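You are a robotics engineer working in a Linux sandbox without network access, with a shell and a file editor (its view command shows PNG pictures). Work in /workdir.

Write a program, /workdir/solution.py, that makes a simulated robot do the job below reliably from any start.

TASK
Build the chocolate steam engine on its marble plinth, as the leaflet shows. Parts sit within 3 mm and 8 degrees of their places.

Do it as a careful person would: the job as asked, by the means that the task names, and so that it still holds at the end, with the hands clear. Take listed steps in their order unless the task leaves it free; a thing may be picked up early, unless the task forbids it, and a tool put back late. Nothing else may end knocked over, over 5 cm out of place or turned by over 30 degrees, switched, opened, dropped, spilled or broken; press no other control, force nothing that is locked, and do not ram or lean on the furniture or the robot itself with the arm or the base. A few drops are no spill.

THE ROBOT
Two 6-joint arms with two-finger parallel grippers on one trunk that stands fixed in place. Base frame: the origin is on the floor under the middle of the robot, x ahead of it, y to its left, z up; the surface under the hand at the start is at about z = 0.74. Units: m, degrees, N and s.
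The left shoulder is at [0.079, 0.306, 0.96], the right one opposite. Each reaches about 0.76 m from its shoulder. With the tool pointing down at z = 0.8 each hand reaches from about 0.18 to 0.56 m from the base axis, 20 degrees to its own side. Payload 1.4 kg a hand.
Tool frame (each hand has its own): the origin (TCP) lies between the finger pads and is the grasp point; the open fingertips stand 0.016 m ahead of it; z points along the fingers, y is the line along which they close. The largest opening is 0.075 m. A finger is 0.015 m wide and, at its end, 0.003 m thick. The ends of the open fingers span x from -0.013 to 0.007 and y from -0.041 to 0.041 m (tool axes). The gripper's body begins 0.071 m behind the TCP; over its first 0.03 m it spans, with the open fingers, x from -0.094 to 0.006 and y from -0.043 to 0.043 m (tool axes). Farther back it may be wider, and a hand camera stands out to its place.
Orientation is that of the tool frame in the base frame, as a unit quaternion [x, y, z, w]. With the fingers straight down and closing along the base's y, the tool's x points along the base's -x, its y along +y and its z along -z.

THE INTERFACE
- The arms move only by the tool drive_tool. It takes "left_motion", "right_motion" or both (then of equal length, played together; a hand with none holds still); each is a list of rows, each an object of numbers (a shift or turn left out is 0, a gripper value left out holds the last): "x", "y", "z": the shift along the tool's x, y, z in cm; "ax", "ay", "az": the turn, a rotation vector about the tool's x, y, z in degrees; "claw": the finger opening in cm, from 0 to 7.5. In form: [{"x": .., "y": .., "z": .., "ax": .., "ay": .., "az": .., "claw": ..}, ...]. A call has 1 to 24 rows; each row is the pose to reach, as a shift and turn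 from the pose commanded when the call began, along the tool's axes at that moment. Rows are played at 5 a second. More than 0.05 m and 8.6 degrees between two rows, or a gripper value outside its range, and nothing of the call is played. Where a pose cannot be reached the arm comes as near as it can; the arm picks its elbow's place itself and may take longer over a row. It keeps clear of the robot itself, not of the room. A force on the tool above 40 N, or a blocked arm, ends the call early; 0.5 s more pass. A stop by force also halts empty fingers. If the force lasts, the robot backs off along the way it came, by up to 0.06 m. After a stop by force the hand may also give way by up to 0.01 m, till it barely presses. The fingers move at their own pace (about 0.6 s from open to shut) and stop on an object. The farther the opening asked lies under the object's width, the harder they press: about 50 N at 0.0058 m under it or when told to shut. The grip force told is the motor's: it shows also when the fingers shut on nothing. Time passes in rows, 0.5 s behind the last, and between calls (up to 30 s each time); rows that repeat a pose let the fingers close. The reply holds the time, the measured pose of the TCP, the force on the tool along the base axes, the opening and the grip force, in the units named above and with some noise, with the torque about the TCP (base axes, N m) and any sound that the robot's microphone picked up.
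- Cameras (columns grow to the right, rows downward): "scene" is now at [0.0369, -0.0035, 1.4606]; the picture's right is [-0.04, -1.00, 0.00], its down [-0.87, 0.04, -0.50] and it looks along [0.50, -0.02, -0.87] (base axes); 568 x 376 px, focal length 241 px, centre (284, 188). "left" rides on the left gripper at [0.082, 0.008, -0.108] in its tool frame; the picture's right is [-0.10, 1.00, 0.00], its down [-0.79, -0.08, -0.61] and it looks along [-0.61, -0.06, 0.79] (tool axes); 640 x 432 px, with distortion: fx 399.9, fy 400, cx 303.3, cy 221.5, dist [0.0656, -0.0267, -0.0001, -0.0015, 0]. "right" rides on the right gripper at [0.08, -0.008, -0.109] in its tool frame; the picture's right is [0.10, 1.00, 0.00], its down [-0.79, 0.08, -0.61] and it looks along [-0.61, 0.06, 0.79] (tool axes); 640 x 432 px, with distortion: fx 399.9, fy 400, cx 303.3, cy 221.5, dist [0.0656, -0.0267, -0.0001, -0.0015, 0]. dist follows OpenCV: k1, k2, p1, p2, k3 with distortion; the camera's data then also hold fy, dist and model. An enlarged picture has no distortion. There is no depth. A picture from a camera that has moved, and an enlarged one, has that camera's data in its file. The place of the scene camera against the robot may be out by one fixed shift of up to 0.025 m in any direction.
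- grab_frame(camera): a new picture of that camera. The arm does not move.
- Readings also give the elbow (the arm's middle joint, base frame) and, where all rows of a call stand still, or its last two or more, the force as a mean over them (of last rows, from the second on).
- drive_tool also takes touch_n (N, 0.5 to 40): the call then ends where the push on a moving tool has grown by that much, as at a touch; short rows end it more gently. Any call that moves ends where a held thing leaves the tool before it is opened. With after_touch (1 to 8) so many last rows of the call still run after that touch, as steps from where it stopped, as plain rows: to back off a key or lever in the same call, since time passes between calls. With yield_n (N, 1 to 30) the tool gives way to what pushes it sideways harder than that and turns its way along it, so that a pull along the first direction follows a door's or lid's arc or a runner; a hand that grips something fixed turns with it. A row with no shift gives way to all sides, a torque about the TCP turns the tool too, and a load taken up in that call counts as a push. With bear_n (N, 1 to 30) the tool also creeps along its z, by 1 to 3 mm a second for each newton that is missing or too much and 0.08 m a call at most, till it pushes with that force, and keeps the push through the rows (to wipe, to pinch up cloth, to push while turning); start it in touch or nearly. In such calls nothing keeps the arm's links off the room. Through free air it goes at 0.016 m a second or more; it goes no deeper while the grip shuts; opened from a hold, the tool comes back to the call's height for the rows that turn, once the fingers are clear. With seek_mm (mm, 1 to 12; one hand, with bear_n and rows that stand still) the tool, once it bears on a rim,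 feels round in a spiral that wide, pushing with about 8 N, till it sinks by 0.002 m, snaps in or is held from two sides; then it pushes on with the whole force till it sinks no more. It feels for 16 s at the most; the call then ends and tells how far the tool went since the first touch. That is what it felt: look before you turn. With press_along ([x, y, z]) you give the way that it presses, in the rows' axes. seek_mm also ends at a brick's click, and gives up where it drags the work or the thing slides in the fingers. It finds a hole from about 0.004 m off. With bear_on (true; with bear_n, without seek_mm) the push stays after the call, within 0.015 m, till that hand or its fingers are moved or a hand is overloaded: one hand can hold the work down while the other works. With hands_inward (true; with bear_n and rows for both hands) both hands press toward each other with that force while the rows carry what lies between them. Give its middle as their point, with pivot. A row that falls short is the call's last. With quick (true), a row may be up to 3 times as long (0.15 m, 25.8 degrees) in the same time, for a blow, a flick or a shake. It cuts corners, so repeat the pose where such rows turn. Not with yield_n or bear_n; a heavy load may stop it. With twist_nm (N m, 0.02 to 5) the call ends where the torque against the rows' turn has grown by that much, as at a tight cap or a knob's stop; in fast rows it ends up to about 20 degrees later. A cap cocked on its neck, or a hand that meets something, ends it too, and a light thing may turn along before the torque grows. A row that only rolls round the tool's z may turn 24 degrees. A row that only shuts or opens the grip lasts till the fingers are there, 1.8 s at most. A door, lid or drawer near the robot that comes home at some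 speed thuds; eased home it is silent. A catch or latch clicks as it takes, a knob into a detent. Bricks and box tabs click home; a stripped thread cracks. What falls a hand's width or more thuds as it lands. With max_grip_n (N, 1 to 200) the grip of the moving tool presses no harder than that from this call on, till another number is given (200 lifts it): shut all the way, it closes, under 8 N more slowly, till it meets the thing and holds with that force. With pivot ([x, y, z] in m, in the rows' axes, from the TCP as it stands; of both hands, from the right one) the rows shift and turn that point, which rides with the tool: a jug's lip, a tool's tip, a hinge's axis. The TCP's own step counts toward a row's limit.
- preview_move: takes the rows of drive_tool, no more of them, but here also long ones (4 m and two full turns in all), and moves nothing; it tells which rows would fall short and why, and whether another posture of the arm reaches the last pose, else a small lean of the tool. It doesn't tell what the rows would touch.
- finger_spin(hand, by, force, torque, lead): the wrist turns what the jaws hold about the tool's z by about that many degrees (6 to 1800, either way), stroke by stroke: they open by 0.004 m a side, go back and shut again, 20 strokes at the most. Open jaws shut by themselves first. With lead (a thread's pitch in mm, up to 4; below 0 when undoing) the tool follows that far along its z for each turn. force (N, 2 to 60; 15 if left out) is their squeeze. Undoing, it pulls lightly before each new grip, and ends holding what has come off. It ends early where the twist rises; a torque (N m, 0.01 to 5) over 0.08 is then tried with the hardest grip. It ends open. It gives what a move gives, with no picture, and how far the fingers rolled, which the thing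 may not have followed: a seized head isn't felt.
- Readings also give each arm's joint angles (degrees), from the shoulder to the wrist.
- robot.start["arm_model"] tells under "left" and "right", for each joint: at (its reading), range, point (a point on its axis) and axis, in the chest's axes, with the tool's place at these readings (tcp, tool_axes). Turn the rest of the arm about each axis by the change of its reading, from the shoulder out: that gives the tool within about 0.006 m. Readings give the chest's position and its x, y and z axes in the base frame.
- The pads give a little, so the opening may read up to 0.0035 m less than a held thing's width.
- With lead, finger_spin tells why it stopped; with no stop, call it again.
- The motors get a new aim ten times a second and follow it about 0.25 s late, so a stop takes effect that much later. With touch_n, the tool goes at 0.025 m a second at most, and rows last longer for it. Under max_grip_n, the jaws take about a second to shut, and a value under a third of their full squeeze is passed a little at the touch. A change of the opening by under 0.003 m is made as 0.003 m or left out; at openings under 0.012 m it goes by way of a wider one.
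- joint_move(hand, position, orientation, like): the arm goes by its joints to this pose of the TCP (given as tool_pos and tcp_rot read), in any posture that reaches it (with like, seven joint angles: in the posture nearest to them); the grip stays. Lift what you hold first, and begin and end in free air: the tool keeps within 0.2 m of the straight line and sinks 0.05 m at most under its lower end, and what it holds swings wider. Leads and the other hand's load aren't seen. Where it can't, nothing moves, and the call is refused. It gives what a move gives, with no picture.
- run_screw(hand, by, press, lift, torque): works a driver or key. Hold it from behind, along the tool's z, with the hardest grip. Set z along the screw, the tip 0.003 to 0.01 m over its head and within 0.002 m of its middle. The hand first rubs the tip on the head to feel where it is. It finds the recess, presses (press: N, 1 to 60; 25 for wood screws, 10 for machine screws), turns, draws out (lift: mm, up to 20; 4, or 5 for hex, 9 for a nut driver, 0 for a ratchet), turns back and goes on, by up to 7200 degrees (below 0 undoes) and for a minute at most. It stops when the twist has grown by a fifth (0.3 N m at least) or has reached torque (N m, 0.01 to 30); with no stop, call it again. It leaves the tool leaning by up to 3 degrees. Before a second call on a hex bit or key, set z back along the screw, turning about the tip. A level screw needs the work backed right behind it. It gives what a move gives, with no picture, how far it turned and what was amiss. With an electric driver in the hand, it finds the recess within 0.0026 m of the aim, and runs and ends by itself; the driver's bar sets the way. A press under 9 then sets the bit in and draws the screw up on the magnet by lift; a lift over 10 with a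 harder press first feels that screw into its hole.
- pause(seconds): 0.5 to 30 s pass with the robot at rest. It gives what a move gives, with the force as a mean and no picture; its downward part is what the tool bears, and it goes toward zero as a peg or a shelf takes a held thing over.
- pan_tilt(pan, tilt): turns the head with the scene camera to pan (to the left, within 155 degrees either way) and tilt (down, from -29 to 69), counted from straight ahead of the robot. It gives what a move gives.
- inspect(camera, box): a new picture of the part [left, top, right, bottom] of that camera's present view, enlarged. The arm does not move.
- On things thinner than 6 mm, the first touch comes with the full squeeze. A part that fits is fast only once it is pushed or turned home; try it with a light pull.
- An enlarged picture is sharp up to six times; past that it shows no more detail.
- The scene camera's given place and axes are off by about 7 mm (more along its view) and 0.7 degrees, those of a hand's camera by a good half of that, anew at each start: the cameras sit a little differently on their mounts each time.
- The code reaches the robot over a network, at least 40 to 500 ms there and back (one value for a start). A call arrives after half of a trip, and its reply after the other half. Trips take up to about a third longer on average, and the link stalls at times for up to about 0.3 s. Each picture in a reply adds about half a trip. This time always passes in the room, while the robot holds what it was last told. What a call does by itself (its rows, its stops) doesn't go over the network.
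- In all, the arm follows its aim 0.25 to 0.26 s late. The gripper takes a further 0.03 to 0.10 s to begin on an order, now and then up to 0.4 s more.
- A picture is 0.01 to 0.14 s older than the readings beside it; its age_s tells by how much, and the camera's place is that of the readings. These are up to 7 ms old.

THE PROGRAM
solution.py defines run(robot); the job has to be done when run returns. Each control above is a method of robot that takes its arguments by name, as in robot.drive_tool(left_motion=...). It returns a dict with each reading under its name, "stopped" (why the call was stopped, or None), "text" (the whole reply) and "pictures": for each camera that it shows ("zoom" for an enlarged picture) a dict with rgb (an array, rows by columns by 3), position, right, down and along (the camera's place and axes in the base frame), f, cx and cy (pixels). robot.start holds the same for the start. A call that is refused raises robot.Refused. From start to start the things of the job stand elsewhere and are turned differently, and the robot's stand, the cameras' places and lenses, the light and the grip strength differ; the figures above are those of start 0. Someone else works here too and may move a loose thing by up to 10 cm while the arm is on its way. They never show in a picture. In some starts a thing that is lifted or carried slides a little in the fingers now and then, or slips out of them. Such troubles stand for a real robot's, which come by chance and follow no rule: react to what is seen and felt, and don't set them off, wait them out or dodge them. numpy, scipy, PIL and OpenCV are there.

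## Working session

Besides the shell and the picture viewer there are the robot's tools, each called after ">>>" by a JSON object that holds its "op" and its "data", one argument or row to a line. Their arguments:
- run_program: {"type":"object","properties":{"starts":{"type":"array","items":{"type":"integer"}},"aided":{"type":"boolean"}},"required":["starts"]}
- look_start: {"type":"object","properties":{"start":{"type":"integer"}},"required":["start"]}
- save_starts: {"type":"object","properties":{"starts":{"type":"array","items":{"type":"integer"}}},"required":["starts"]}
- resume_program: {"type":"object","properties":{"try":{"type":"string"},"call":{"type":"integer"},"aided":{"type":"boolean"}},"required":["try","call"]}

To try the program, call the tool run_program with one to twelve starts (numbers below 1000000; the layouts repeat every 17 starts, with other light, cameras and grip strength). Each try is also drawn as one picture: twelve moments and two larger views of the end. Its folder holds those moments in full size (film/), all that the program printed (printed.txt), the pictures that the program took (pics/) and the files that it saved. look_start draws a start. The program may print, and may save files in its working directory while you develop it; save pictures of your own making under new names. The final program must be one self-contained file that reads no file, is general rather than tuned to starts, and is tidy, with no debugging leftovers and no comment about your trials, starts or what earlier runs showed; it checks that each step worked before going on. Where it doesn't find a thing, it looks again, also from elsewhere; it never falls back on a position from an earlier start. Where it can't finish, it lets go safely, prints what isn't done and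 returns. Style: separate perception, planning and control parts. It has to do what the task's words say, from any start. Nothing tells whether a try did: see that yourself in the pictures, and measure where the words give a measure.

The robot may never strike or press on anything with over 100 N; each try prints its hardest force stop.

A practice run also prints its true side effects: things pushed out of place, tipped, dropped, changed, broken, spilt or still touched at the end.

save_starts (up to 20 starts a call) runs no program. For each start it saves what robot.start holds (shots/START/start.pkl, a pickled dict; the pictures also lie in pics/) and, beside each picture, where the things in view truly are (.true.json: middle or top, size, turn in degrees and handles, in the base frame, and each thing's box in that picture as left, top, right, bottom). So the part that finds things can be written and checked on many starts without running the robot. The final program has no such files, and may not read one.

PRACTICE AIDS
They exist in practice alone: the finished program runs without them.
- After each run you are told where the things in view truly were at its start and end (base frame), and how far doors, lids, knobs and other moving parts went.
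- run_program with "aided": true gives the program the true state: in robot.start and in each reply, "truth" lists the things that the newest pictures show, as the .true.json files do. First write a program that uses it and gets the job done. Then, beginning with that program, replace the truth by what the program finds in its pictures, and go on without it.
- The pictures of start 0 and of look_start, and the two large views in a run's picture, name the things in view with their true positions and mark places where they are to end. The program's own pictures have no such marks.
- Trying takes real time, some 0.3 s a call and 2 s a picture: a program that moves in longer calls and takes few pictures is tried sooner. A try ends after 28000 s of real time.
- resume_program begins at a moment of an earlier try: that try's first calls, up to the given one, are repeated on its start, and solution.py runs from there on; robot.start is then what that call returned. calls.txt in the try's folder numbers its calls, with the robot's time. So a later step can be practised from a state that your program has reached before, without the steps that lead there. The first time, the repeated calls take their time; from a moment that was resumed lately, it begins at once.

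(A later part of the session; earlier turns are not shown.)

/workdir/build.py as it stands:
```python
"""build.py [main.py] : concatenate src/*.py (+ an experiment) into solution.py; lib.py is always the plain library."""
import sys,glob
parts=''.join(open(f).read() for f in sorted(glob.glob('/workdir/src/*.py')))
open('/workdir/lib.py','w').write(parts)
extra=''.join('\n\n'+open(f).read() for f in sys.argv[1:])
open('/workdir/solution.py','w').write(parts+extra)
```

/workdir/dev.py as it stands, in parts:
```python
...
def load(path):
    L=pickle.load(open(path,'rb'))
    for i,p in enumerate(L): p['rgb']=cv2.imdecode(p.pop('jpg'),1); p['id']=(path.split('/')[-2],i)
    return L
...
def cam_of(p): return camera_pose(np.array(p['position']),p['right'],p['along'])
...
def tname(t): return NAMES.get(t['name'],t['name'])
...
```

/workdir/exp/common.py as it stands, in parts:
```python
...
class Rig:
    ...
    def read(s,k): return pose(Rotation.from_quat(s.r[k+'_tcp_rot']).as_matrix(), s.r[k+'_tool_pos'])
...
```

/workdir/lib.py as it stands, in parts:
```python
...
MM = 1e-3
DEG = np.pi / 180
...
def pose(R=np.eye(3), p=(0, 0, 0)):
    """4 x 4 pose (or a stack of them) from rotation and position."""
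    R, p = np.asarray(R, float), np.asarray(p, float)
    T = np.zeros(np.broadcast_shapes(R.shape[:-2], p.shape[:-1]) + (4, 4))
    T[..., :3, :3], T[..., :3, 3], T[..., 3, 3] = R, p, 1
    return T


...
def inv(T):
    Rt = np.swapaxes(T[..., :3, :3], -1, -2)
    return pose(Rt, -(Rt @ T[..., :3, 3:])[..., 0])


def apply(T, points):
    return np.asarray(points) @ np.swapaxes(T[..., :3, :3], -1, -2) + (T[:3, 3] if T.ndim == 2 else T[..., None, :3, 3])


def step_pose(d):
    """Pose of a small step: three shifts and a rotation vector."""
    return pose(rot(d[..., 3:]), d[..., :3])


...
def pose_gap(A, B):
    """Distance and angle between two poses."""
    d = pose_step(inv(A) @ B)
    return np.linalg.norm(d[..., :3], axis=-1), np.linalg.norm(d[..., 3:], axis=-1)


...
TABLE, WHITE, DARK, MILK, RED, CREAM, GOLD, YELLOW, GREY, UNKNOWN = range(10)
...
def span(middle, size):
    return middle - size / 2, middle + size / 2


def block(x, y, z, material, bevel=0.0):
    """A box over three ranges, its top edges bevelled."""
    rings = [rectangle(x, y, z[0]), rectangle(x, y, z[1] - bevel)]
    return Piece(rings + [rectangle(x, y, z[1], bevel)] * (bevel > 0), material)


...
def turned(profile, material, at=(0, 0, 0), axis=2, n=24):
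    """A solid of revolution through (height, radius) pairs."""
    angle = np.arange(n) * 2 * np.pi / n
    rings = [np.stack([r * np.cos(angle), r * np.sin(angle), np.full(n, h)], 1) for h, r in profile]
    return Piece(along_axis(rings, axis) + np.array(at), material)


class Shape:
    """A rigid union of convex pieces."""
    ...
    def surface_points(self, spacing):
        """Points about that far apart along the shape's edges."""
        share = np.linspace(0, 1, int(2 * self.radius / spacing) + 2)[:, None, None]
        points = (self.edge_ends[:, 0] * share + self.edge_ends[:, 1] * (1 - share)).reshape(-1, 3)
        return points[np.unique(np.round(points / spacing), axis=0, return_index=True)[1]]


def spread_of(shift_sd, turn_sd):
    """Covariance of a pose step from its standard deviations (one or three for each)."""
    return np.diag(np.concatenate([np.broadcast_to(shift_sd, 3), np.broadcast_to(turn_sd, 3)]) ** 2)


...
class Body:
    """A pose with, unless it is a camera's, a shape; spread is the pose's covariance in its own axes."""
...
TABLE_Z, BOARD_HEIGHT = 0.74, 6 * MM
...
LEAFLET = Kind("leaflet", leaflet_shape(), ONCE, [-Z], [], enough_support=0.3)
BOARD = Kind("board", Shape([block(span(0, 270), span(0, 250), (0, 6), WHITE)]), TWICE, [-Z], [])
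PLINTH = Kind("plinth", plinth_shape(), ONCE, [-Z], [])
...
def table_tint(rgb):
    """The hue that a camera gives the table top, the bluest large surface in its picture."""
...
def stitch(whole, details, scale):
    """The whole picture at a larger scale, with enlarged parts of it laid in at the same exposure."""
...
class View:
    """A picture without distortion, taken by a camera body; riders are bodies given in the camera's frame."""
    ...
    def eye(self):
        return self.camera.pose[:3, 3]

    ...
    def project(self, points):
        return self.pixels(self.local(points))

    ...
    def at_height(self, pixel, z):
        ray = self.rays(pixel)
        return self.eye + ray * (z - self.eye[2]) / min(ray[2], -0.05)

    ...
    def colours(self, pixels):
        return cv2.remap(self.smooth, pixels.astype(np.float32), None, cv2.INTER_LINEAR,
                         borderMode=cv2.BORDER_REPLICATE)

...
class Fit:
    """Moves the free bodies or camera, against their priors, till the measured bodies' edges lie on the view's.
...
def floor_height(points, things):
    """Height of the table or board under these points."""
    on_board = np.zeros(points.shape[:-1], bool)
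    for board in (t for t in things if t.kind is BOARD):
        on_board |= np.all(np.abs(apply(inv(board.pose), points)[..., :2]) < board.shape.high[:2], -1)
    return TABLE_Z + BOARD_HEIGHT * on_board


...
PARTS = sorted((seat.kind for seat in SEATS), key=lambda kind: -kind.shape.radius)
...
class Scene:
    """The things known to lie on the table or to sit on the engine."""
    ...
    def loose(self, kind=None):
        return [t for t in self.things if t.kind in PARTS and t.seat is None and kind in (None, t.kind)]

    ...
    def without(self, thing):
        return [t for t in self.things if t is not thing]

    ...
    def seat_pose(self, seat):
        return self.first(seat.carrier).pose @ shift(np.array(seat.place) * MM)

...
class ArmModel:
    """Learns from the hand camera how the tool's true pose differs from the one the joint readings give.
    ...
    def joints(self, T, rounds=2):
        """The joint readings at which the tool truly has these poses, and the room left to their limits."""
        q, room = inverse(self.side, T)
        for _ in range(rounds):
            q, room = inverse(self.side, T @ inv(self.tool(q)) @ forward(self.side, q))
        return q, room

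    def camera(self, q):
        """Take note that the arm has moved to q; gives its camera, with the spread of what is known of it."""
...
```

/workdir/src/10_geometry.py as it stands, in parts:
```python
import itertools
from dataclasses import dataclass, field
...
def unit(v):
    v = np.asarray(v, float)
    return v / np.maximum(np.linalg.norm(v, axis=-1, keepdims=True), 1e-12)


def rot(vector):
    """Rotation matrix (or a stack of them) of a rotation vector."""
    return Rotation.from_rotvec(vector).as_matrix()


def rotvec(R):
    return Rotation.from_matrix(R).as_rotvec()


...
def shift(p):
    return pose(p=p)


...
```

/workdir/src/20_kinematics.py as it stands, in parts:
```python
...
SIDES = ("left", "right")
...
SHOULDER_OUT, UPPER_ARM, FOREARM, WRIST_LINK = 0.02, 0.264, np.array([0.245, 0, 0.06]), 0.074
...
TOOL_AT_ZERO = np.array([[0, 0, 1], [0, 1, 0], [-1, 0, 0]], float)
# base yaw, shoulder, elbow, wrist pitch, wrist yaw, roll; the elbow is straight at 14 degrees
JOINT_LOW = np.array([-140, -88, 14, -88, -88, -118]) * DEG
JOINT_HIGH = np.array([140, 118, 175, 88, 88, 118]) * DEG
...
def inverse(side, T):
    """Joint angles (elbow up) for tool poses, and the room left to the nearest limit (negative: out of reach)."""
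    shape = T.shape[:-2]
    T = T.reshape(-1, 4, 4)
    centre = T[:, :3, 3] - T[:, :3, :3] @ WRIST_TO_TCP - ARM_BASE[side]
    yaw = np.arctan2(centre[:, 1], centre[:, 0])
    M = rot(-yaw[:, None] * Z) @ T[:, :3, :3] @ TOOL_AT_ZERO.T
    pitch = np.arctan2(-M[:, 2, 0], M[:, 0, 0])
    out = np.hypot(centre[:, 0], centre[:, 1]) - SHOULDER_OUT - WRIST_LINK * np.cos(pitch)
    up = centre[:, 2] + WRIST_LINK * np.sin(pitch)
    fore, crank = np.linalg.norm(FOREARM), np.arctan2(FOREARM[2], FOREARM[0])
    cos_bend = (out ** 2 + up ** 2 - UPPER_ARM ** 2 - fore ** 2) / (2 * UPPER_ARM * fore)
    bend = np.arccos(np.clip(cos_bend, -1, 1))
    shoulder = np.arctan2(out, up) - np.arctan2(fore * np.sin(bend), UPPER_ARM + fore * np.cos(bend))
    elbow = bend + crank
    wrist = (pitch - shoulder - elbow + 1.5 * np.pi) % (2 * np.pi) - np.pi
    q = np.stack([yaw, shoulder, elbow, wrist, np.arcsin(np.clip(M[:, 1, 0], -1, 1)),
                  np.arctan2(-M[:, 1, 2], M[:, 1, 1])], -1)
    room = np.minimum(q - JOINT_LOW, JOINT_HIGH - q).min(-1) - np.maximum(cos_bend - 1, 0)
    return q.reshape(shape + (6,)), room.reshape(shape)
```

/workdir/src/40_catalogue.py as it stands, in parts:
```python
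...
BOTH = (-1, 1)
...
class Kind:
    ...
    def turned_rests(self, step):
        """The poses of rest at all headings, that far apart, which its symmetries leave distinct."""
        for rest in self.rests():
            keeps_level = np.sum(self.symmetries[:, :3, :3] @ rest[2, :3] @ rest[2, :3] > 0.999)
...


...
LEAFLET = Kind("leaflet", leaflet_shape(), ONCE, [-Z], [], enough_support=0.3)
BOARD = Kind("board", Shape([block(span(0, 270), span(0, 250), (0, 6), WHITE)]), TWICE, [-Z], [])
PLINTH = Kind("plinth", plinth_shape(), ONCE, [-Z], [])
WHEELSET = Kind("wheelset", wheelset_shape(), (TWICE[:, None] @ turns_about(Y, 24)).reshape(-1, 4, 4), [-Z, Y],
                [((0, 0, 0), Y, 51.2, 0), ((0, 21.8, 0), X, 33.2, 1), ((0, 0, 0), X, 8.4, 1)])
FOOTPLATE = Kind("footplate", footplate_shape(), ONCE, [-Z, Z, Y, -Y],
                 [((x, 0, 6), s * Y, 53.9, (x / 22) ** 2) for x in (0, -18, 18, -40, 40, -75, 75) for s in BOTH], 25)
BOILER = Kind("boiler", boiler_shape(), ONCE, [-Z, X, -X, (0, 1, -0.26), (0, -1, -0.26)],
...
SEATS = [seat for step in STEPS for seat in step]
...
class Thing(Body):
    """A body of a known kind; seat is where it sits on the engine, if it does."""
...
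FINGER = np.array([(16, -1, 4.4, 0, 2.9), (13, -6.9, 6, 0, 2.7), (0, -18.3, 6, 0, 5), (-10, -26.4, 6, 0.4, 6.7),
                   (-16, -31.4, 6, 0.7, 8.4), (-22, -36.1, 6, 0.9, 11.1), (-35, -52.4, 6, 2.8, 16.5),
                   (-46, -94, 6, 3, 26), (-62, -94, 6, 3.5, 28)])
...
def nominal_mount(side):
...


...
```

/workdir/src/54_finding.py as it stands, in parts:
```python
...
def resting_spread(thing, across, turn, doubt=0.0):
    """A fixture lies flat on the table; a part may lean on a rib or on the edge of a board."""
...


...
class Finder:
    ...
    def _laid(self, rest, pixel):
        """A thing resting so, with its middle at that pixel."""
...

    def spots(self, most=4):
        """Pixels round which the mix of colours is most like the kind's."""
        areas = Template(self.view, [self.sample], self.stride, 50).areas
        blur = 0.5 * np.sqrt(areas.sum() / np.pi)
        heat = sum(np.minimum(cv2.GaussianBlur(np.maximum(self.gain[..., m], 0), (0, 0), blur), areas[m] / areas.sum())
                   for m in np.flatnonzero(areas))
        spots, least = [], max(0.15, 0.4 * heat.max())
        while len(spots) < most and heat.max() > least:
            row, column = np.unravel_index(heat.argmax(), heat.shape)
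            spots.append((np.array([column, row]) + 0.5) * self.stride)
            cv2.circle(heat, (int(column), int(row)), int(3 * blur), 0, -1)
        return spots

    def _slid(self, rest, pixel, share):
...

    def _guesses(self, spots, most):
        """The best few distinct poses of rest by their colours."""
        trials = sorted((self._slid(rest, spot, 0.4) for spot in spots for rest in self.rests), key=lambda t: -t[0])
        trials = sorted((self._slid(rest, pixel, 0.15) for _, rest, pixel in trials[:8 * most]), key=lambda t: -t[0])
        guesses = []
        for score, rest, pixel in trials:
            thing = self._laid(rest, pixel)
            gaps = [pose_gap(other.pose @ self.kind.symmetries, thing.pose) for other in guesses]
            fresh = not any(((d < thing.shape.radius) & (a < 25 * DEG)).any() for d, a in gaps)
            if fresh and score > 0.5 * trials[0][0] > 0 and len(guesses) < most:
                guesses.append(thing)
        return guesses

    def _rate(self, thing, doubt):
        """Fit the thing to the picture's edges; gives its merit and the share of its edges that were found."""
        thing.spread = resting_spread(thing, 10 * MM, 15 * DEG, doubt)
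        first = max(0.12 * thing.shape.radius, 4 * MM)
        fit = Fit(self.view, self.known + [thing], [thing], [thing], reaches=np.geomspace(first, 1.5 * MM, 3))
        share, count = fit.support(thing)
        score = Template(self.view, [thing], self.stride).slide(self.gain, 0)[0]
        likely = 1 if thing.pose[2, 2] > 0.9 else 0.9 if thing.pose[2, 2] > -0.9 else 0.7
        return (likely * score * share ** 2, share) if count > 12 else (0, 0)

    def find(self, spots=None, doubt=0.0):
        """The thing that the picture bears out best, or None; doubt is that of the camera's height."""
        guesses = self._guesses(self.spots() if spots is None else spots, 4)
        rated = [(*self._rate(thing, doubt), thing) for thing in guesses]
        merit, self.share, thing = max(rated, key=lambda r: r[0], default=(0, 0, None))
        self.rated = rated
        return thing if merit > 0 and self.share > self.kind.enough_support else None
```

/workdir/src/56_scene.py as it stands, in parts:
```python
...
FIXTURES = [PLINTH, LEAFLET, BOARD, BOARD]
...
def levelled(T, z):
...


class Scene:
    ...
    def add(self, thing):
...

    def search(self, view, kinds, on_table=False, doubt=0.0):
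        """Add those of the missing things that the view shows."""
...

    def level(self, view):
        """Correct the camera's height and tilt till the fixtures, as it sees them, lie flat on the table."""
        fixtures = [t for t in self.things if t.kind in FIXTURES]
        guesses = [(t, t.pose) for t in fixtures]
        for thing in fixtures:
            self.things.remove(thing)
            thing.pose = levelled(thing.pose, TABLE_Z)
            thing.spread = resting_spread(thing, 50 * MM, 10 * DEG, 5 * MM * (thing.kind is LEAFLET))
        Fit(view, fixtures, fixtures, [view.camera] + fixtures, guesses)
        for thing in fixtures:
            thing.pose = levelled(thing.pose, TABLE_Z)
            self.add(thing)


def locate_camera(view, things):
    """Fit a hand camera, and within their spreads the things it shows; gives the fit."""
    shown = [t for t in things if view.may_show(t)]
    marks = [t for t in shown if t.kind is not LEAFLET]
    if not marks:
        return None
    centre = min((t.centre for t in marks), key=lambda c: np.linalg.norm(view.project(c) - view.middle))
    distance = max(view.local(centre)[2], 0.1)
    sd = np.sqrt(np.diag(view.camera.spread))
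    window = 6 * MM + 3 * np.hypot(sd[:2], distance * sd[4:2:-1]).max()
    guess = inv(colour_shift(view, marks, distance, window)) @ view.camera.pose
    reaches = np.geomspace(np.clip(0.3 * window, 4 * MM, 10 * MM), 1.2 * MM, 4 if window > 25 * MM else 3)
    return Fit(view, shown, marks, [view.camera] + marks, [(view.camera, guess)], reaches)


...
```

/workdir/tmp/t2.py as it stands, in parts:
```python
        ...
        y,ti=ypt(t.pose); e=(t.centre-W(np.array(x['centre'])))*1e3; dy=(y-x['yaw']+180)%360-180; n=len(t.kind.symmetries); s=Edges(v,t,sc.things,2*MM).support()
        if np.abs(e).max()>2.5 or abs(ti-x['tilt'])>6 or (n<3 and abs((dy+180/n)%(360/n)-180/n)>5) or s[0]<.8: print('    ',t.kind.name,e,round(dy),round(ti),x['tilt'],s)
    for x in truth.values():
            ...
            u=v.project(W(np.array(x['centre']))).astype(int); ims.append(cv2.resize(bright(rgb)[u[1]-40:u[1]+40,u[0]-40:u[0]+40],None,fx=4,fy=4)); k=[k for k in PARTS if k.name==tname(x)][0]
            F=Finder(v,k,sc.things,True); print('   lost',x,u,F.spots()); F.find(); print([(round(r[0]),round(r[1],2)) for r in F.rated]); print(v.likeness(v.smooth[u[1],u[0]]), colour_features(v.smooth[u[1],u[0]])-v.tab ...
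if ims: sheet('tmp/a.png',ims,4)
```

```bash
cd /workdir && python3 - <<'E'
s=open('src/54_finding.py').read()
s=s.replace("def spots(self, most=4):","def spots(self, most=6):")
s=s.replace('''    def _guesses(self, spots, most):
        """The best few distinct poses of rest by their colours."""
        trials = sorted((self._slid(rest, spot, 0.4) for spot in spots for rest in self.rests), key=lambda t: -t[0])
        trials = sorted((self._slid(rest, pixel, 0.15) for _, rest, pixel in trials[:8 * most]), key=lambda t: -t[0])
        guesses = []
        for score, rest, pixel in trials:
            thing = self._laid(rest, pixel)
            gaps = [pose_gap(other.pose @ self.kind.symmetries, thing.pose) for other in guesses]
            fresh = not any(((d < thing.shape.radius) & (a < 25 * DEG)).any() for d, a in gaps)
            if fresh and score > 0.5 * trials[0][0] > 0 and len(guesses) < most:
                guesses.append(thing)
        return guesses
''','''    def _guesses(self, spot, most=5):
        """The few distinct poses of rest near that pixel whose colours match best."""
        trials = sorted((self._slid(rest, spot, 0.4) for rest in self.rests), key=lambda t: -t[0])
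        trials = sorted((self._slid(rest, pixel, 0.15) for _, rest, pixel in trials[:26]), key=lambda t: -t[0])
        guesses = []
        for score, rest, pixel in trials:
            thing = self._laid(rest, pixel)
            fresh = all(pose_gap(other.pose @ self.kind.symmetries, thing.pose)[1].min() > 35 * DEG for other in guesses)
            upright = rest[2, 2] > 0.9 and len(self.kind.symmetries) > 2
            if fresh and score > 0.5 * trials[0][0] > 0 and (len(guesses) < most or upright):
                guesses.append(thing)
        return guesses
''')
s=s.replace('''        guesses = self._guesses(self.spots() if spots is None else spots, 4)
        rated = [(*self._rate(thing, doubt), thing) for thing in guesses]
''','''        rated = [(*self._rate(thing, doubt), thing) for spot in spots or self.spots() for thing in self._guesses(spot)]
        rated = [(merit * self._area(thing), share, thing) for merit, share, thing in rated]
''')
s=s.replace('''        rated = [(merit * self._area(thing), share, thing) for merit, share, thing in rated]
''','')
s=s.replace('''        return (likely * score * share ** 2, share) if count > 12 else (0, 0)''','''        area = score * (self.stride * np.linalg.norm(thing.centre - self.view.eye) / self.view.f) ** 2
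        return (likely * area * share ** 2, share) if count > 12 else (0, 0)''')
s=s.replace("else 0.9 if thing.pose[2, 2] > -0.9 else 0.7","else 0.85 if thing.pose[2, 2] > -0.9 else 0.7")
open('src/54_finding.py','w').write(s)
s=open('src/56_scene.py').read()
a=s.index('    def level(self, view):'); b=s.index('def locate_camera')
s=s[:a]+'''    def level(self, view):
        """Correct the camera's height and tilt till the fixtures, as it sees them, lie flat on the table."""
        self.things = [t for t in self.things if t.kind is not LEAFLET]
        guesses = [(t, t.pose) for t in self.things]
        for thing in self.things:
            thing.pose = levelled(thing.pose, TABLE_Z)
            thing.spread = resting_spread(thing, 50 * MM, 10 * DEG)
        Fit(view, self.things, self.things, [view.camera] + self.things, guesses)
        fixtures, self.things = self.things, []
        for thing in fixtures:
            self.add(thing)
        self.search(view, FIXTURES, True)


'''+s[b:]
open('src/56_scene.py','w').write(s)
E
python3 build.py; sed -i 's/np.abs(e).max()>2.5/np.abs(e).max()>3.5/; s/round(r\[0\]),/round(r[0]*1e6),/' tmp/t2.py; time python3 -c "exec(open('tmp/t2.py').read())"
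```

```text
runs/007_start10 missing []
   rms [2.04 2.09 0.79] yaw [ 0.    0.   -0.51]
     boiler [3.68 3.61 1.55] 0 1 0 (0.9119796122638061, 199)
     cab [ 4.39 -2.93  0.34] 0 3 0 (0.9740038777664854, 150)
     funnel [-0.25 -3.62 -0.13] 83 82 82 (0.9704980641559298, 42)
runs/007_start11 missing []
   rms [1.78 2.83 0.97] yaw [ 0.    0.   -0.56]
     footplate [ 1.11  4.56 -1.14] 0 1 0 (0.9545241637280264, 304)
     boiler [ 3.99  5.8  -0.57] -1 5 5 (0.9619186914012874, 203)
     truffle [-0.66 -2.52  3.09] -81 7 90 (0.9000836170998173, 30)
runs/007_start15 missing []
   rms [2.12 2.55 1.48] yaw [0.   0.   0.36]
     boiler [1.37 0.44 1.17] 1 1 0 (0.7540667559568167, 159)
     bunker [ 2.13 -5.09 -4.2 ] 180 5 8 (0.90762426374902, 59)
     wheelset [ 1.3   4.54 -0.08] 0 2 0 (0.8908900266900405, 73)
     steam dome [ 5.69 -2.24 -3.05] 139 5 18 (0.9732998799157353, 18)
     sand dome [-0.23  0.2   0.94] -64 91 0 (0.8016216639536422, 19)
runs/008_start2 missing []
   rms [3.06 3.64 1.8 ] yaw [ 0.    0.   -0.62]
     footplate [ 8.28  7.6  -4.8 ] -1 1 3 (0.9486322231992308, 215)
     cab [-0.74 -3.04 -2.07] 0 7 7 (0.7775897648110909, 151)
     roof [ 1.65  7.08 -0.14] 92 1 0 (0.9355994549802544, 47)
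     bunker [ 5.37 -3.5  -3.98] 179 5 7 (0.9197736222857572, 61)
     wheelset [-3.62  0.98  0.64] 0 1 0 (0.9639817784874175, 92)
runs/008_start6 missing []
   rms [1.7  2.61 1.39] yaw [0.   0.   0.28]
     footplate [ 1.1   3.57 -0.83] 1 1 0 (0.9632230935537769, 250)
     boiler [-0.14  4.   -2.78] 2 7 8 (0.8712222487548048, 205)
     cab [ 3.31 -1.44 -3.99] -180 12 12 (0.9877588548929548, 197)
     roof [3.1  5.17 0.31] 179 3 0 (0.9826826759009839, 53)
runs/008_start13 missing []
   rms [1.8  2.65 1.45] yaw [ 0.    0.   -0.54]
     bunker [ 3.17 -5.38 -2.5 ] 178 3 6 (0.9812897549448639, 103)
     wheelset [2.9  3.84 0.33] 179 1 0 (0.9341465006476325, 89)
     wheelset [-1.46  4.04  0.86] 0 2 0 (0.9679440679013666, 133)
     truffle [ 2.27 -1.66 -0.32] 31 7 0 (1.0, 25)
real	0m48.542s
user	0m48.798s
sys	0m0.284s
```

```bash
cd /workdir && cat > tmp/t.py <<'E'
import sys; sys.path.insert(0,'/workdir')
from dev import *
from scipy.optimize import least_squares
for path in ['runs/007_start10','runs/008_start2','runs/008_start13']:
    L=load(path+'/log.pkl'); full=[p for p in L if p['tag']=='full'][0]; tiles=[p for p in L if p['tag']=='tile']
    truth={}
    for p in [full]+tiles:
        for t in p['truth'] or []: truth[(tname(t),tuple(t['centre']))]=t
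    del L
    rgb,f,c=stitch(full,tiles,3); v=View(rgb,f,c,Body(cam_of(full),None,spread_of(15*MM,.7*DEG)),table_tint(rgb))
    sc=Scene(); sc.search(v,FIXTURES,True,15*MM); sc.level(v); sc.search(v,PARTS,True)
    pairs=[(t,min([x for x in truth.values() if tname(x)==t.kind.name],key=lambda x:np.linalg.norm(x['centre']-t.centre))) for t in sc.things if t.kind not in(LEAFLET,BOARD)]
    U=np.array([v.project(t.centre) for t,x in pairs]); B=np.array([x['centre'] for t,x in pairs]); C0=v.camera.pose
    def res(d): v.camera.pose=C0@step_pose(d); return (v.project(B)-U).ravel()
    r=least_squares(res,np.zeros(6),x_scale=1e-3); res(r.x); print('rms px',r.fun.std(),'true cam z',v.eye[2],'levelled',C0[2,3],'given',full['position'][2])
    for t in sc.things:
        if t.kind in (BOARD,PLINTH):
            t.pose=v.camera.pose@inv(C0)@t.pose; h=6*MM if t.kind is BOARD else 18.9*MM; lo,hi=t.shape.pieces[0].low,t.shape.pieces[0].high
            P=apply(t.pose,[[lo[0],lo[1],h],[hi[0],lo[1],h],[hi[0],hi[1],h],[lo[0],hi[1],h]]); Q=np.array([v.at_height(u,.74+h) for u in v.project(P)])
            print('  ',t.kind.name,np.linalg.norm(Q-np.roll(Q,1,0),axis=1)*1e3,(P[:,2]-.74-h)*1e3)
E
python3 -c "exec(open('tmp/t.py').read())"
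```

```text
rms px 0.33171564536903436 true cam z 1.4488016036014435 levelled 1.4508047819462935 given 1.4668
   plinth [108.28 248.18 108.34 247.93] [-5.18 -4.8  -5.5  -5.89]
   board [247.04 268.26 246.56 269.06] [-5.42 -6.81 -4.69 -3.3 ]
   board [246.33 267.21 246.35 267.91] [-7.4  -7.36 -5.51 -5.55]
rms px 0.43630737837766115 true cam z 1.4573421166047147 levelled 1.4593206878519203 given 1.4668
   plinth [108.39 247.76 108.22 248.  ] [-5.4  -6.46 -5.79 -4.73]
   board [246.58 268.03 246.09 268.92] [-5.54 -6.96 -4.58 -3.16]
   board [246.29 266.1  245.92 266.6 ] [-8.23 -9.32 -7.95 -6.87]
rms px 0.45287949977567254 true cam z 1.4573910089060493 levelled 1.461861433988993 given 1.4667
   plinth [108.73 247.99 108.71 247.95] [-5.46 -5.57 -5.68 -5.57]
   board [246.76 266.88 246.58 267.39] [-7.36 -7.89 -6.53 -5.99]
   board [247.54 267.56 247.58 267.84] [-6.35 -6.23 -5.49 -5.62]
```

```bash
cd /workdir && python3 - <<'E'
s=open('src/20_kinematics.py').read()
s=s.replace("""roll; the elbow is straight at 14 degrees
JOINT_LOW = np.array([-140, -88, 14, -88, -88, -118]) * DEG""","""roll
JOINT_LOW = np.array([-140, -88, -90, -88, -88, -118]) * DEG""")
s=s.replace('''    """Joint angles (elbow up) for tool poses, and the room left to the nearest limit (negative: out of reach)."""''','''    """Joint angles (elbow up) for tool poses, and the room left to the nearest limit (negative: out of reach).

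    Each millimetre left to the arm's full stretch counts as a degree of room.
    """''')
s=s.replace("    room = np.minimum(q - JOINT_LOW, JOINT_HIGH - q).min(-1) - np.maximum(cos_bend - 1, 0)\n","""    stretch_left = (UPPER_ARM + fore - np.hypot(out, up)) / MM * DEG
    room = np.minimum(np.minimum(q - JOINT_LOW, JOINT_HIGH - q).min(-1), stretch_left)
""")
open('src/20_kinematics.py','w').write(s)
s=open('src/40_catalogue.py').read()
s=s.replace("block(span(0, 270), span(0, 250), (0, 6), WHITE)","block(span(0, 267.6), span(0, 246.8), (0, 6), WHITE)")
s=s.replace("[((x, 0, 6), s * Y, 53.9,","[((x, 0, 5.8), s * Y, 53.9,")
s+='''

def hand_balls(gap):
    """Balls (x, y, z, radius) that fill the hand at that opening (in m), with some spare away from the fingertips."""
    balls = []
    for z in (14.6, 12, 8, 4, 0, -5, -10, -16, -24, -35, -48):
        x0, x1, inner, outer = [np.interp(-z, -FINGER[:, 0], column) for column in FINGER.T[1:]]
        radius = (outer - inner) / 2
        for x in np.linspace(x0 + radius, x1 - radius, int((x1 - x0) / max(4.5, 1.6 * radius)) + 1):
            balls += [(x, s * (gap / MM / 2 + inner + radius), z, radius) for s in BOTH]
    half = max(34, gap / MM / 2 + 20)
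    balls += [(x, y, -73, 16) for x in np.linspace(-84, -5, 5) for y in np.linspace(-half, half, 6)]
    balls += [(-44, 0, z, 34) for z in (-105, -130, -155)] + [(-44, 0, -185, 50)]
    balls += [(x, 0, -122, 9) for x in (0, 18, 36, 54, 70)]
    for side in SIDES:
        corners = np.array(list(itertools.product(BOTH, BOTH, BOTH))) * 6 - 13 * Z
        balls += [(*corner, 9) for corner in apply(nominal_mount(side), corners * MM) / MM]
    return np.array(balls) * MM


TRUNK = Body(np.eye(4), Shape([block((-300, 175), span(0, 850), (500, 900), GREY)]
                              + [turned([(900, 70), (1030, 70)], GREY, (60, y, 0), n=12) for y in (-300, 300)]
                              + [turned([(900, 60), (1500, 60)], GREY, n=12)]))
'''
open('src/40_catalogue.py','w').write(s)
E
cat > src/60_grasping.py <<'E'


# ======================================================================================
# Planning: grasps, and chains of them from where a part lies to its seat
# ======================================================================================

HOVER, LIFT = 45 * MM, 35 * MM
SPARE_TO_TAKE, SPARE_TO_LEAVE = 10 * MM, 5 * MM
WIDEST = 75 * MM
REGRASP_COST = 4.0


def clearance(poses, balls, bodies, far, table=True):
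    """For each pose, the least distance (at most far) of the balls that ride on it from the bodies and the table."""
    points = apply(poses, balls[:, :3])
    room = np.minimum(points[..., 2] - TABLE_Z - balls[:, 3] if table else np.full(points.shape[:-1], far), far)
    limit = np.broadcast_to(far + balls[:, 3], room.shape).ravel()
    flat = points.reshape(-1, 3)
    low, high = flat.min(0) - limit.max(), flat.max(0) + limit.max()
    for body in bodies:
        corners = body.corners
        if (corners.max(0) > low).all() and (corners.min(0) < high).all():
            distance = body.shape.distance(apply(inv(body.pose), flat), limit)
            room = np.minimum(room, distance.reshape(room.shape) - balls[:, 3])
    return room.min(-1)


def part_balls(shape):
    points = shape.surface_points(max(5 * MM, shape.radius / 9))
    return np.column_stack([points, np.zeros(len(points))])


def way_out(tools):
    """The direction in which open fingers come to a part and leave it."""
    return unit(Z - tools[..., :3, 2])


def moved(T, by):
    return shift(by) @ T


@dataclass(eq=False)
class Grasp:
    """The tool's pose in the part's frame; askew is how the part turns, in the tool frame, as the fingers close."""
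    tool: np.ndarray
    width: float
    cost: float
    askew: np.ndarray = field(default_factory=lambda: np.eye(4))
    spare: float = SPARE_TO_TAKE

    @property
    def opening(self):
        return min(self.width + self.spare, WIDEST)


@functools.cache
def grasps_of(kind):
    """All ways to pinch a kind of part in which the hand touches it only with its pads."""
    grasps = []
    for point, axis, width, cost in kind.pinches:
        across = unit(np.cross(axis, Z if abs(axis[2]) < 0.5 else Y))
        around = rot(np.arange(24)[:, None] * 15 * DEG * axis) @ np.stack([across, axis, np.cross(across, axis)], 1)
        for depth, shallow in ((13, 1.0), (9, 0.3), (4, 0.0), (-2, 0.0)):
            tools = pose(around, np.array(point) * MM) @ shift(np.array([1 + 0.2 * (13 - depth), 0, -depth]) * MM)
            room = clearance(tools, hand_balls(width * MM), [Body(np.eye(4), kind.shape)], 1 * MM, table=False)
            grasps += [Grasp(tool, width * MM, cost + shallow) for tool in tools[room > -0.8 * MM]]
    return grasps


@functools.cache
def askew_grasps_of(kind):
    """Pinches with the fingertips that come at an angle to the part, which reach a little farther."""
    grasps = []
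    for grasp in grasps_of(kind):
        for axis, angle in itertools.product((X, Z), np.array([-24, -12, 12, 24]) * DEG) if grasp.cost % 0.5 == 0 else ():
            askew = shift(12 * MM * Z) @ pose(rot(axis * angle)) @ shift(-12 * MM * Z)
            grasps.append(Grasp(grasp.tool, grasp.width, grasp.cost + 3 + (angle / (12 * DEG)) ** 2, askew, 22 * MM))
    return grasps


def posture_cost(q, room, tools):
    """Upright hands with room at all joints work best."""
    tilt = np.arccos(np.clip(-tools[..., 2, 2], -1, 1))
    return (tilt / (45 * DEG)) ** 2 + (q[..., 4] / (55 * DEG)) ** 4 + 2 * np.maximum(1 - room / (15 * DEG), 0) ** 2


class Station:
    """A pose at which the part is taken or left, with the cost of each arm, grasp and symmetry there.

    The costs begin as low estimates; check works out the real ones of those that matter.
    """

    def __init__(self, planner, T, fee=0.0, seat=None, source=False):
        self.planner, self.pose, self.fee, self.seat, self.source = planner, T, fee, seat, source
        grasps, symmetries = planner.grasps, planner.kind.symmetries
        self.cost = np.full((len(SIDES), len(grasps), len(symmetries)), np.inf, np.float32)
        self.checked = np.zeros(self.cost.shape, bool)
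        frames = planner.taking if source else planner.holding
        downward = np.einsum("sj,gj->gs", (T @ symmetries)[:, 2, :3], frames[:, :3, 2]) < -0.25
        if not source:
            downward &= ~planner.off_centre[:, None] | (seat is None)
        g, s = np.nonzero(downward)
        tools = self.tools(g, s)
        for arm, model in enumerate(planner.models):
            q, room = inverse(model.side, moved(tools, -model.state[model.SHIFT]))
            fine = (room > -8 * DEG) & (np.abs(q[:, 4]) < 75 * DEG)
            self.cost[arm, g[fine], s[fine]] = 0.9 * posture_cost(q, room + 8 * DEG, tools)[fine]
        self.best = self.cost.min(-1)

    def tools(self, g, s):
        frames = self.planner.taking if self.source else self.planner.holding
        return self.pose @ self.planner.kind.symmetries[s] @ frames[g]

    def check(self, arm, priority):
        """Work out the real costs of the most promising unchecked choices of that arm."""
        planner = self.planner
        order = np.where(self.checked[arm], np.inf, self.cost[arm] + priority[:, None])
        chosen = np.argsort(order, axis=None)[:24]
        g, s = np.unravel_index(chosen[np.isfinite(order.ravel()[chosen])], order.shape)
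        tools = self.tools(g, s)
        way = way_out(tools)
        sweep = np.stack([moved(tools, by) for by in (0 * way, 0.2 * HOVER * way, 0.5 * HOVER * way, HOVER * way,
                                                      0.4 * LIFT * Z, LIFT * Z)])
        q, room = planner.models[arm].joints(sweep[[0, 3, 5]], 1)
        cost = posture_cost(q[0], room.min(0), tools)
        cost[(room.min(0) < 2 * DEG) | (np.abs(q[..., 4]).max(0) > 70 * DEG)] = np.inf
        openings = np.array([planner.grasps[k].width + SPARE_TO_LEAVE if self.seat else planner.grasps[k].opening for k in g])
        for opening in np.unique(openings[np.isfinite(cost)]):
            these, balls = (openings == opening) & np.isfinite(cost), hand_balls(opening)
            free = clearance(sweep[:, these], balls, planner.obstacles, 6 * MM).min(0)
            own = clearance(sweep[:4, these], balls, [Body(self.pose, planner.kind.shape)], 2 * MM, False).min(0)
            cost[these] += np.where((free > 0.5 * MM) & (own > 1 * MM), ((6 * MM - free) / (3 * MM)) ** 2, np.inf)
        cost[[planner.is_barred(arm, tool) for tool in tools]] = np.inf
        self.cost[arm, g, s], self.checked[arm, g, s] = np.maximum(cost, self.cost[arm, g, s]), True
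        self.best = self.cost.min(-1)

    def choice(self, arm, g):
        """The best symmetry for that arm and grasp."""
        return int(self.cost[arm, g].argmin())


@dataclass(eq=False)
class Transfer:
    """One carry of a part: the arm, its grasp, the tool's pose to take it, and the part's pose where it is left."""
    side: str
    grasp: Grasp
    symmetry: np.ndarray
    goal: np.ndarray
    seat: Seat
    cost: float


class TransferPlanner:
    """Finds the cheapest chain of carries, by way of free places on the table, and gives the first of them."""

    def __init__(self, scene, models, thing, seats, barred=(), favoured=None):
        self.scene, self.models, self.thing, self.kind, self.seats = scene, models, thing, thing.kind, seats
        self.obstacles = scene.without(thing) + [TRUNK]
        self.barred = barred
        self.arm_fee = np.array([[0.0 if favoured in (None, side) else 0.4] for side in SIDES])

    def is_barred(self, arm, tool):
        """Whether this arm has failed at nearly this pose before."""
        gaps = [pose_gap(tool, T) for side, T in self.barred if side == SIDES[arm]]
        return any(distance < 8 * MM and angle < 20 * DEG for distance, angle in gaps)

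    def _use(self, grasps):
        self.grasps = grasps
        self.holding = np.array([g.tool for g in grasps])
        self.taking = np.array([g.tool @ g.askew for g in grasps])
        self.fees = np.array([g.cost for g in grasps])
        self.off_centre = self.fees >= 2.5

    def _table_stations(self, rests):
        """For each pose of rest and each region of the table, the place with the most room round the part."""
        balls = part_balls(self.kind.shape)
        boards = [t for t in self.obstacles[:-1] if t.kind is BOARD]
        others = [t for t in self.obstacles if t not in boards]
        x, y = np.meshgrid(np.linspace(0.29, 0.62, 12), np.linspace(-0.5, 0.5, 36))
        places = np.stack([x, y, 0 * x], -1).reshape(6, 6, 3, 4, 3).swapaxes(1, 2).reshape(18, 24, 3)
        places[..., 2] = floor_height(places, boards)
        stations = []
        for rest in rests:
            poses = moved(rest, places)
            outline = apply(poses, self.kind.shape.centre + 1.3 * (balls[::3, :3] - self.kind.shape.centre))
            flat = (floor_height(outline, boards) == places[..., 2:]).all(-1) & (outline[..., 0].min(-1) > 0.23)
            room = np.zeros(flat.shape)
            room[flat] = clearance(poses[flat], balls[::3], others, 50 * MM, False)
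            fees = 2 * (1 - room / (50 * MM)) ** 2 + 0.5 * (places[..., 2] > TABLE_Z) + 2 * (rest[2, 2] < 0.9)
            fees[room < 15 * MM] = np.inf
            stations += [Station(self, poses[region, k], fees[region, k] + REGRASP_COST)
                         for region, k in enumerate(fees.argmin(1)) if np.isfinite(fees[region, k])]
        return stations

    def _cheapest(self, start, stations):
        """The cheapest chain by the present costs, as (station, arm, grasp, cost of the rest of the chain by grasp)."""
        best = np.array([station.best for station in stations])
        fees = np.array([station.fee for station in stations])[:, None, None]
        is_seat = np.array([station.seat is not None for station in stations])
        leaving = [np.where(is_seat[:, None, None], best, np.inf)]
        for _ in range(0 if is_seat.all() else 3):
            onward = (best + self.fees + leaving[-1].min(0)).min((1, 2), keepdims=True)
            leaving.append(np.where(is_seat[:, None, None], best, best + fees + onward))
        chain, here, taking = [], None, start + self.arm_fee
        for options in reversed(leaving):
            total = taking + self.fees + options
            k, arm, g = np.unravel_index(total.argmin(), total.shape)
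            chain.append((here, stations[k], arm, g, total[k, arm, g], (self.fees + options[k])[arm],
                          (self.fees + taking)[arm]))
            here, taking = stations[k], best[k]
            if here.seat:
                break
        return chain

    def _solve(self, source, start, stations):
        for _ in range(300):
            chain = self._cheapest(source.best if source else start, stations)
            if not np.isfinite(chain[0][4]):
                return None
            unchecked = [(station, arm, priority) for origin, goal, arm, g, _, after, before in chain
                         for station, priority in ((origin or source, after), (goal, before))
                         if station and not station.checked[arm, g, station.choice(arm, g)]]
            if not unchecked:
                _, goal, arm, g, cost = chain[0][:5]
                symmetries = self.kind.symmetries
                return Transfer(SIDES[arm], self.grasps[g], symmetries[source.choice(arm, g) if source else 0],
                                goal.pose @ symmetries[goal.choice(arm, g)], goal.seat, float(cost))
            for station, arm, priority in unchecked:
                station.check(arm, priority)
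        return None

    def plan(self, in_hand=None):
        """The first carry, or None. in_hand is the (side, grasp) that already holds the part."""
        rests = list(self.kind.turned_rests(30 * DEG))
        plain = grasps_of(self.kind)
        stages = [(plain, [], REGRASP_COST + 2), (plain, rests[:1], 14), (plain + askew_grasps_of(self.kind), rests[:1], 30),
                  (plain, rests, np.inf)]
        plans = []
        for grasps, rests, good_enough in stages:
            self._use(([in_hand[1]] if in_hand else []) + grasps)
            source = None if in_hand else Station(self, self.thing.pose, source=True)
            start = np.full((len(SIDES), len(self.grasps)), np.inf)
            if in_hand:
                start[SIDES.index(in_hand[0]), 0] = 0
            stations = [Station(self, self.scene.seat_pose(seat), seat=seat) for seat in self.seats]
            stations += self._table_stations(np.concatenate(rests)) if rests else []
            plans += filter(None, [self._solve(source, start, stations)])
            if plans and min(p.cost for p in plans) < good_enough:
                break
        return min(plans, key=lambda p: p.cost, default=None)
E
sed -i 's/^import itertools/import functools\nimport itertools/' src/10_geometry.py
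cat > sim.py <<'E'
"""Truth-built scenes for planner tests."""
from dev import *
KINDS={k.name:k for k in FIXTURES+PARTS}
def truth_of(s):
    out={}
    def add(ts):
        for t in ts or []: out[(tname(t),tuple(np.round(t['centre'],2)))]=t
    for f in glob.glob(f'shots/{s}/pics/*.true.json'): add(json.load(open(f))['things'])
    return list(out.values())
def scene_of(s):
    sc=Scene()
    for t in truth_of(s):
        k=KINDS.get(tname(t))
        if k is None: continue
        R=rot(Z*t['yaw']*DEG)
        if t['tilt']>45: R=R@list(k.rests())[1 if k is WHEELSET else -1][:3,:3]
        c=np.array(t['centre'])
        if k is BOARD: c[2]=.743
        sc.add(Thing(pose(R,c-R@k.shape.centre),k.shape,kind=k))
    sc.add(Thing(shift([.8,.05,.74]),LEAFLET.shape,kind=LEAFLET))
    return sc
E
python3 build.py; cat > tmp/t.py <<'E'
import sys; sys.path.insert(0,'/workdir')
from sim import *
print({k.name:(len(grasps_of(k)),len(askew_grasps_of(k))) for k in PARTS})
models=[ArmModel(s) for s in SIDES]
for s in STARTS:
    sc=scene_of(s); out=[]; T0=time.time()
    for seat in SEATS:
        c=sc.loose(seat.kind)
        if not c: sc.things.append(Thing(sc.seat_pose(seat),seat.kind.shape,None,seat.kind,seat)); out.append(seat.kind.name[:4]+':-'); continue
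        t=c[0]; o=seat.kind.name[:4]+':'
        for n in range(4):
            t0=time.time(); p=TransferPlanner(sc,models,t,[seat]).plan(); dt=time.time()-t0
            if p is None: o+='FAIL'; break
            tool=p.goal@p.grasp.tool
            o+=f"{p.side[0]}{p.cost:.1f}"+(f"({dt:.0f}s)" if dt>3 else '')+('' if p.seat else '>')
            t.pose=p.goal
            if p.seat: break
        t.pose=sc.seat_pose(seat); t.seat=seat; out.append(o)
    print(s,' '.join(out),f'{time.time()-T0:.0f}s',flush=True)
E
timeout 550 python3 -c "STARTS=[0,1,2];exec(open('tmp/t.py').read())"
```

```text
{'footplate': (934, 720), 'boiler': (1051, 2304), 'cab': (949, 5672), 'roof': (576, 3456), 'bunker': (768, 3456), 'wheelset': (206, 1232), 'funnel': (153, 904), 'steam dome': (96, 576), 'truffle': (192, 768), 'lamp': (96, 576), 'sand dome': (96, 576)}Traceback (most recent call last):
  File "<string>", line 1, in <module>
    STARTS=[0,1,2];exec(open('tmp/t.py').read())
                   ~~~~^^^^^^^^^^^^^^^^^^^^^^^^^
  File "<string>", line 12, in <module>
  File "/workdir/lib.py", line 1358, in plan
    plans += filter(None, [self._solve(source, start, stations)])
                           ~~~~~~~~~~~^^^^^^^^^^^^^^^^^^^^^^^^^
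  File "/workdir/lib.py", line 1340, in _solve
    station.check(arm, priority)
    ~~~~~~~~~~~~~^^^^^^^^^^^^^^^
  File "/workdir/lib.py", line 1235, in check
    q, room = planner.models[arm].joints(sweep[[0, 3, 5]], 1)
              ~~~~~~~~~~~~~~~~~~~~~~~~~~^^^^^^^^^^^^^^^^^^^^^
  File "/workdir/lib.py", line 1092, in joints
    q, room = inverse(self.side, T @ inv(self.tool(q)) @ forward(self.side, q))
                                         ~~~~~~~~~^^^
  File "/workdir/lib.py", line 1086, in tool
    return self._tool(q, self.state)
           ~~~~~~~~~~^^^^^^^^^^^^^^^
  File "/workdir/lib.py", line 1082, in _tool
    return moved @ forward(self.side, bent) @ step_pose(state[self.REST] * self._fading(q))
                                              ~~~~~~~~~^^^^^^^^^^^^^^^^^^^^^^^^^^^^^^^^^^^^
  File "/workdir/lib.py", line 57, in step_pose
    return pose(rot(d[..., 3:]), d[..., :3])
                ~~~^^^^^^^^^^^^
  File "/workdir/lib.py", line 27, in rot
    return Rotation.from_rotvec(vector).as_matrix()
           ~~~~~~~~~~~~~~~~~~~~^^^^^^^^
  File "scipy/spatial/transform/_rotation.pyx", line 1280, in scipy.spatial.transform._rotation.Rotation.from_rotvec
ValueError: Expected `rot_vec` to have shape (3,) or (N, 3), got (3, 24, 3)
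```

```bash
cd /workdir && python3 - <<'E'
s=open('src/10_geometry.py').read()
s=s.replace("""    return Rotation.from_rotvec(vector).as_matrix()
""","""    return Rotation.from_rotvec(np.reshape(vector, (-1, 3))).as_matrix().reshape(np.shape(vector) + (3,))
""")
s=s.replace("""    return Rotation.from_matrix(R).as_rotvec()
""","""    return Rotation.from_matrix(np.reshape(R, (-1, 3, 3))).as_rotvec().reshape(np.shape(R)[:-1])
""")
open('src/10_geometry.py','w').write(s)
s=open('src/60_grasping.py').read()
s=s.replace('''def grasps_of(kind):
    """All ways to pinch a kind of part in which the hand touches it only with its pads."""''','''def grasps_of(kind, depths=((13, 1.0), (9, 0.3), (4, 0.0), (-2, 0.0))):
    """All ways to pinch a kind of part in which only the pads touch it; depths are (mm ahead of the TCP, cost)."""''')
s=s.replace("in ((13, 1.0), (9, 0.3), (4, 0.0), (-2, 0.0)):","in depths:")
s=s.replace('''    for grasp in grasps_of(kind):
        for axis, angle in itertools.product((X, Z), np.array([-24, -12, 12, 24]) * DEG) if grasp.cost % 0.5 == 0 else ():
            askew = shift(12 * MM * Z) @ pose(rot(axis * angle)) @ shift(-12 * MM * Z)
            grasps.append(Grasp(grasp.tool, grasp.width, grasp.cost + 3 + (angle / (12 * DEG)) ** 2, askew, 22 * MM))''','''    for grasp in grasps_of(kind, ((11, 3.0),)):
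        for axis, angle in itertools.product((X, Z), np.array([-24, -12, 12, 24]) * DEG):
            askew = shift(11 * MM * Z) @ pose(rot(axis * angle)) @ shift(-11 * MM * Z)
            grasps.append(Grasp(grasp.tool, grasp.width, grasp.cost + (angle / (12 * DEG)) ** 2, askew, 22 * MM))''')
open('src/60_grasping.py','w').write(s)
E
python3 build.py; wc -l src/*; timeout 550 python3 -c "STARTS=[0,1,2];exec(open('tmp/t.py').read())"
```

```text
   87 src/10_geometry.py
   59 src/20_kinematics.py
  149 src/30_solids.py
  228 src/40_catalogue.py
  178 src/50_pictures.py
  142 src/52_fitting.py
  107 src/54_finding.py
  161 src/56_scene.py
  250 src/60_grasping.py
 1361 total
{'footplate': (934, 1984), 'boiler': (1051, 2176), 'cab': (949, 1920), 'roof': (576, 1152), 'bunker': (768, 1536), 'wheelset': (206, 416), 'funnel': (153, 320), 'steam dome': (96, 192), 'truffle': (192, 384), 'lamp': (96, 192), 'sand dome': (96, 192)}
0 whee:l0.5 whee:r0.7 whee:l4.5 foot:l6.4 boil:l6.3>r0.3 bunk:r0.3 cab:r0.4 lamp:l4.2 funn:- stea:r3.0 sand:- truf:r3.8 truf:r4.3 roof:l6.8 7s
1 whee:l0.1 whee:l0.1 whee:l0.1 foot:l0.6 boil:l14.1(4s)>l0.0 bunk:l1.5 cab:l2.5 lamp:FAIL funn:r1.7 stea:r5.7 sand:r3.3 truf:l3.8 truf:l4.1 roof:l0.6 17s
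2 whee:l0.4 whee:l0.7 whee:l0.1 foot:FAIL boil:l0.2 bunk:r16.4>l0.3 cab:l1.3 lamp:r1.8 funn:r0.9 stea:r4.8 sand:l2.2 truf:FAIL truf:FAIL roof:l3.1 16s
```

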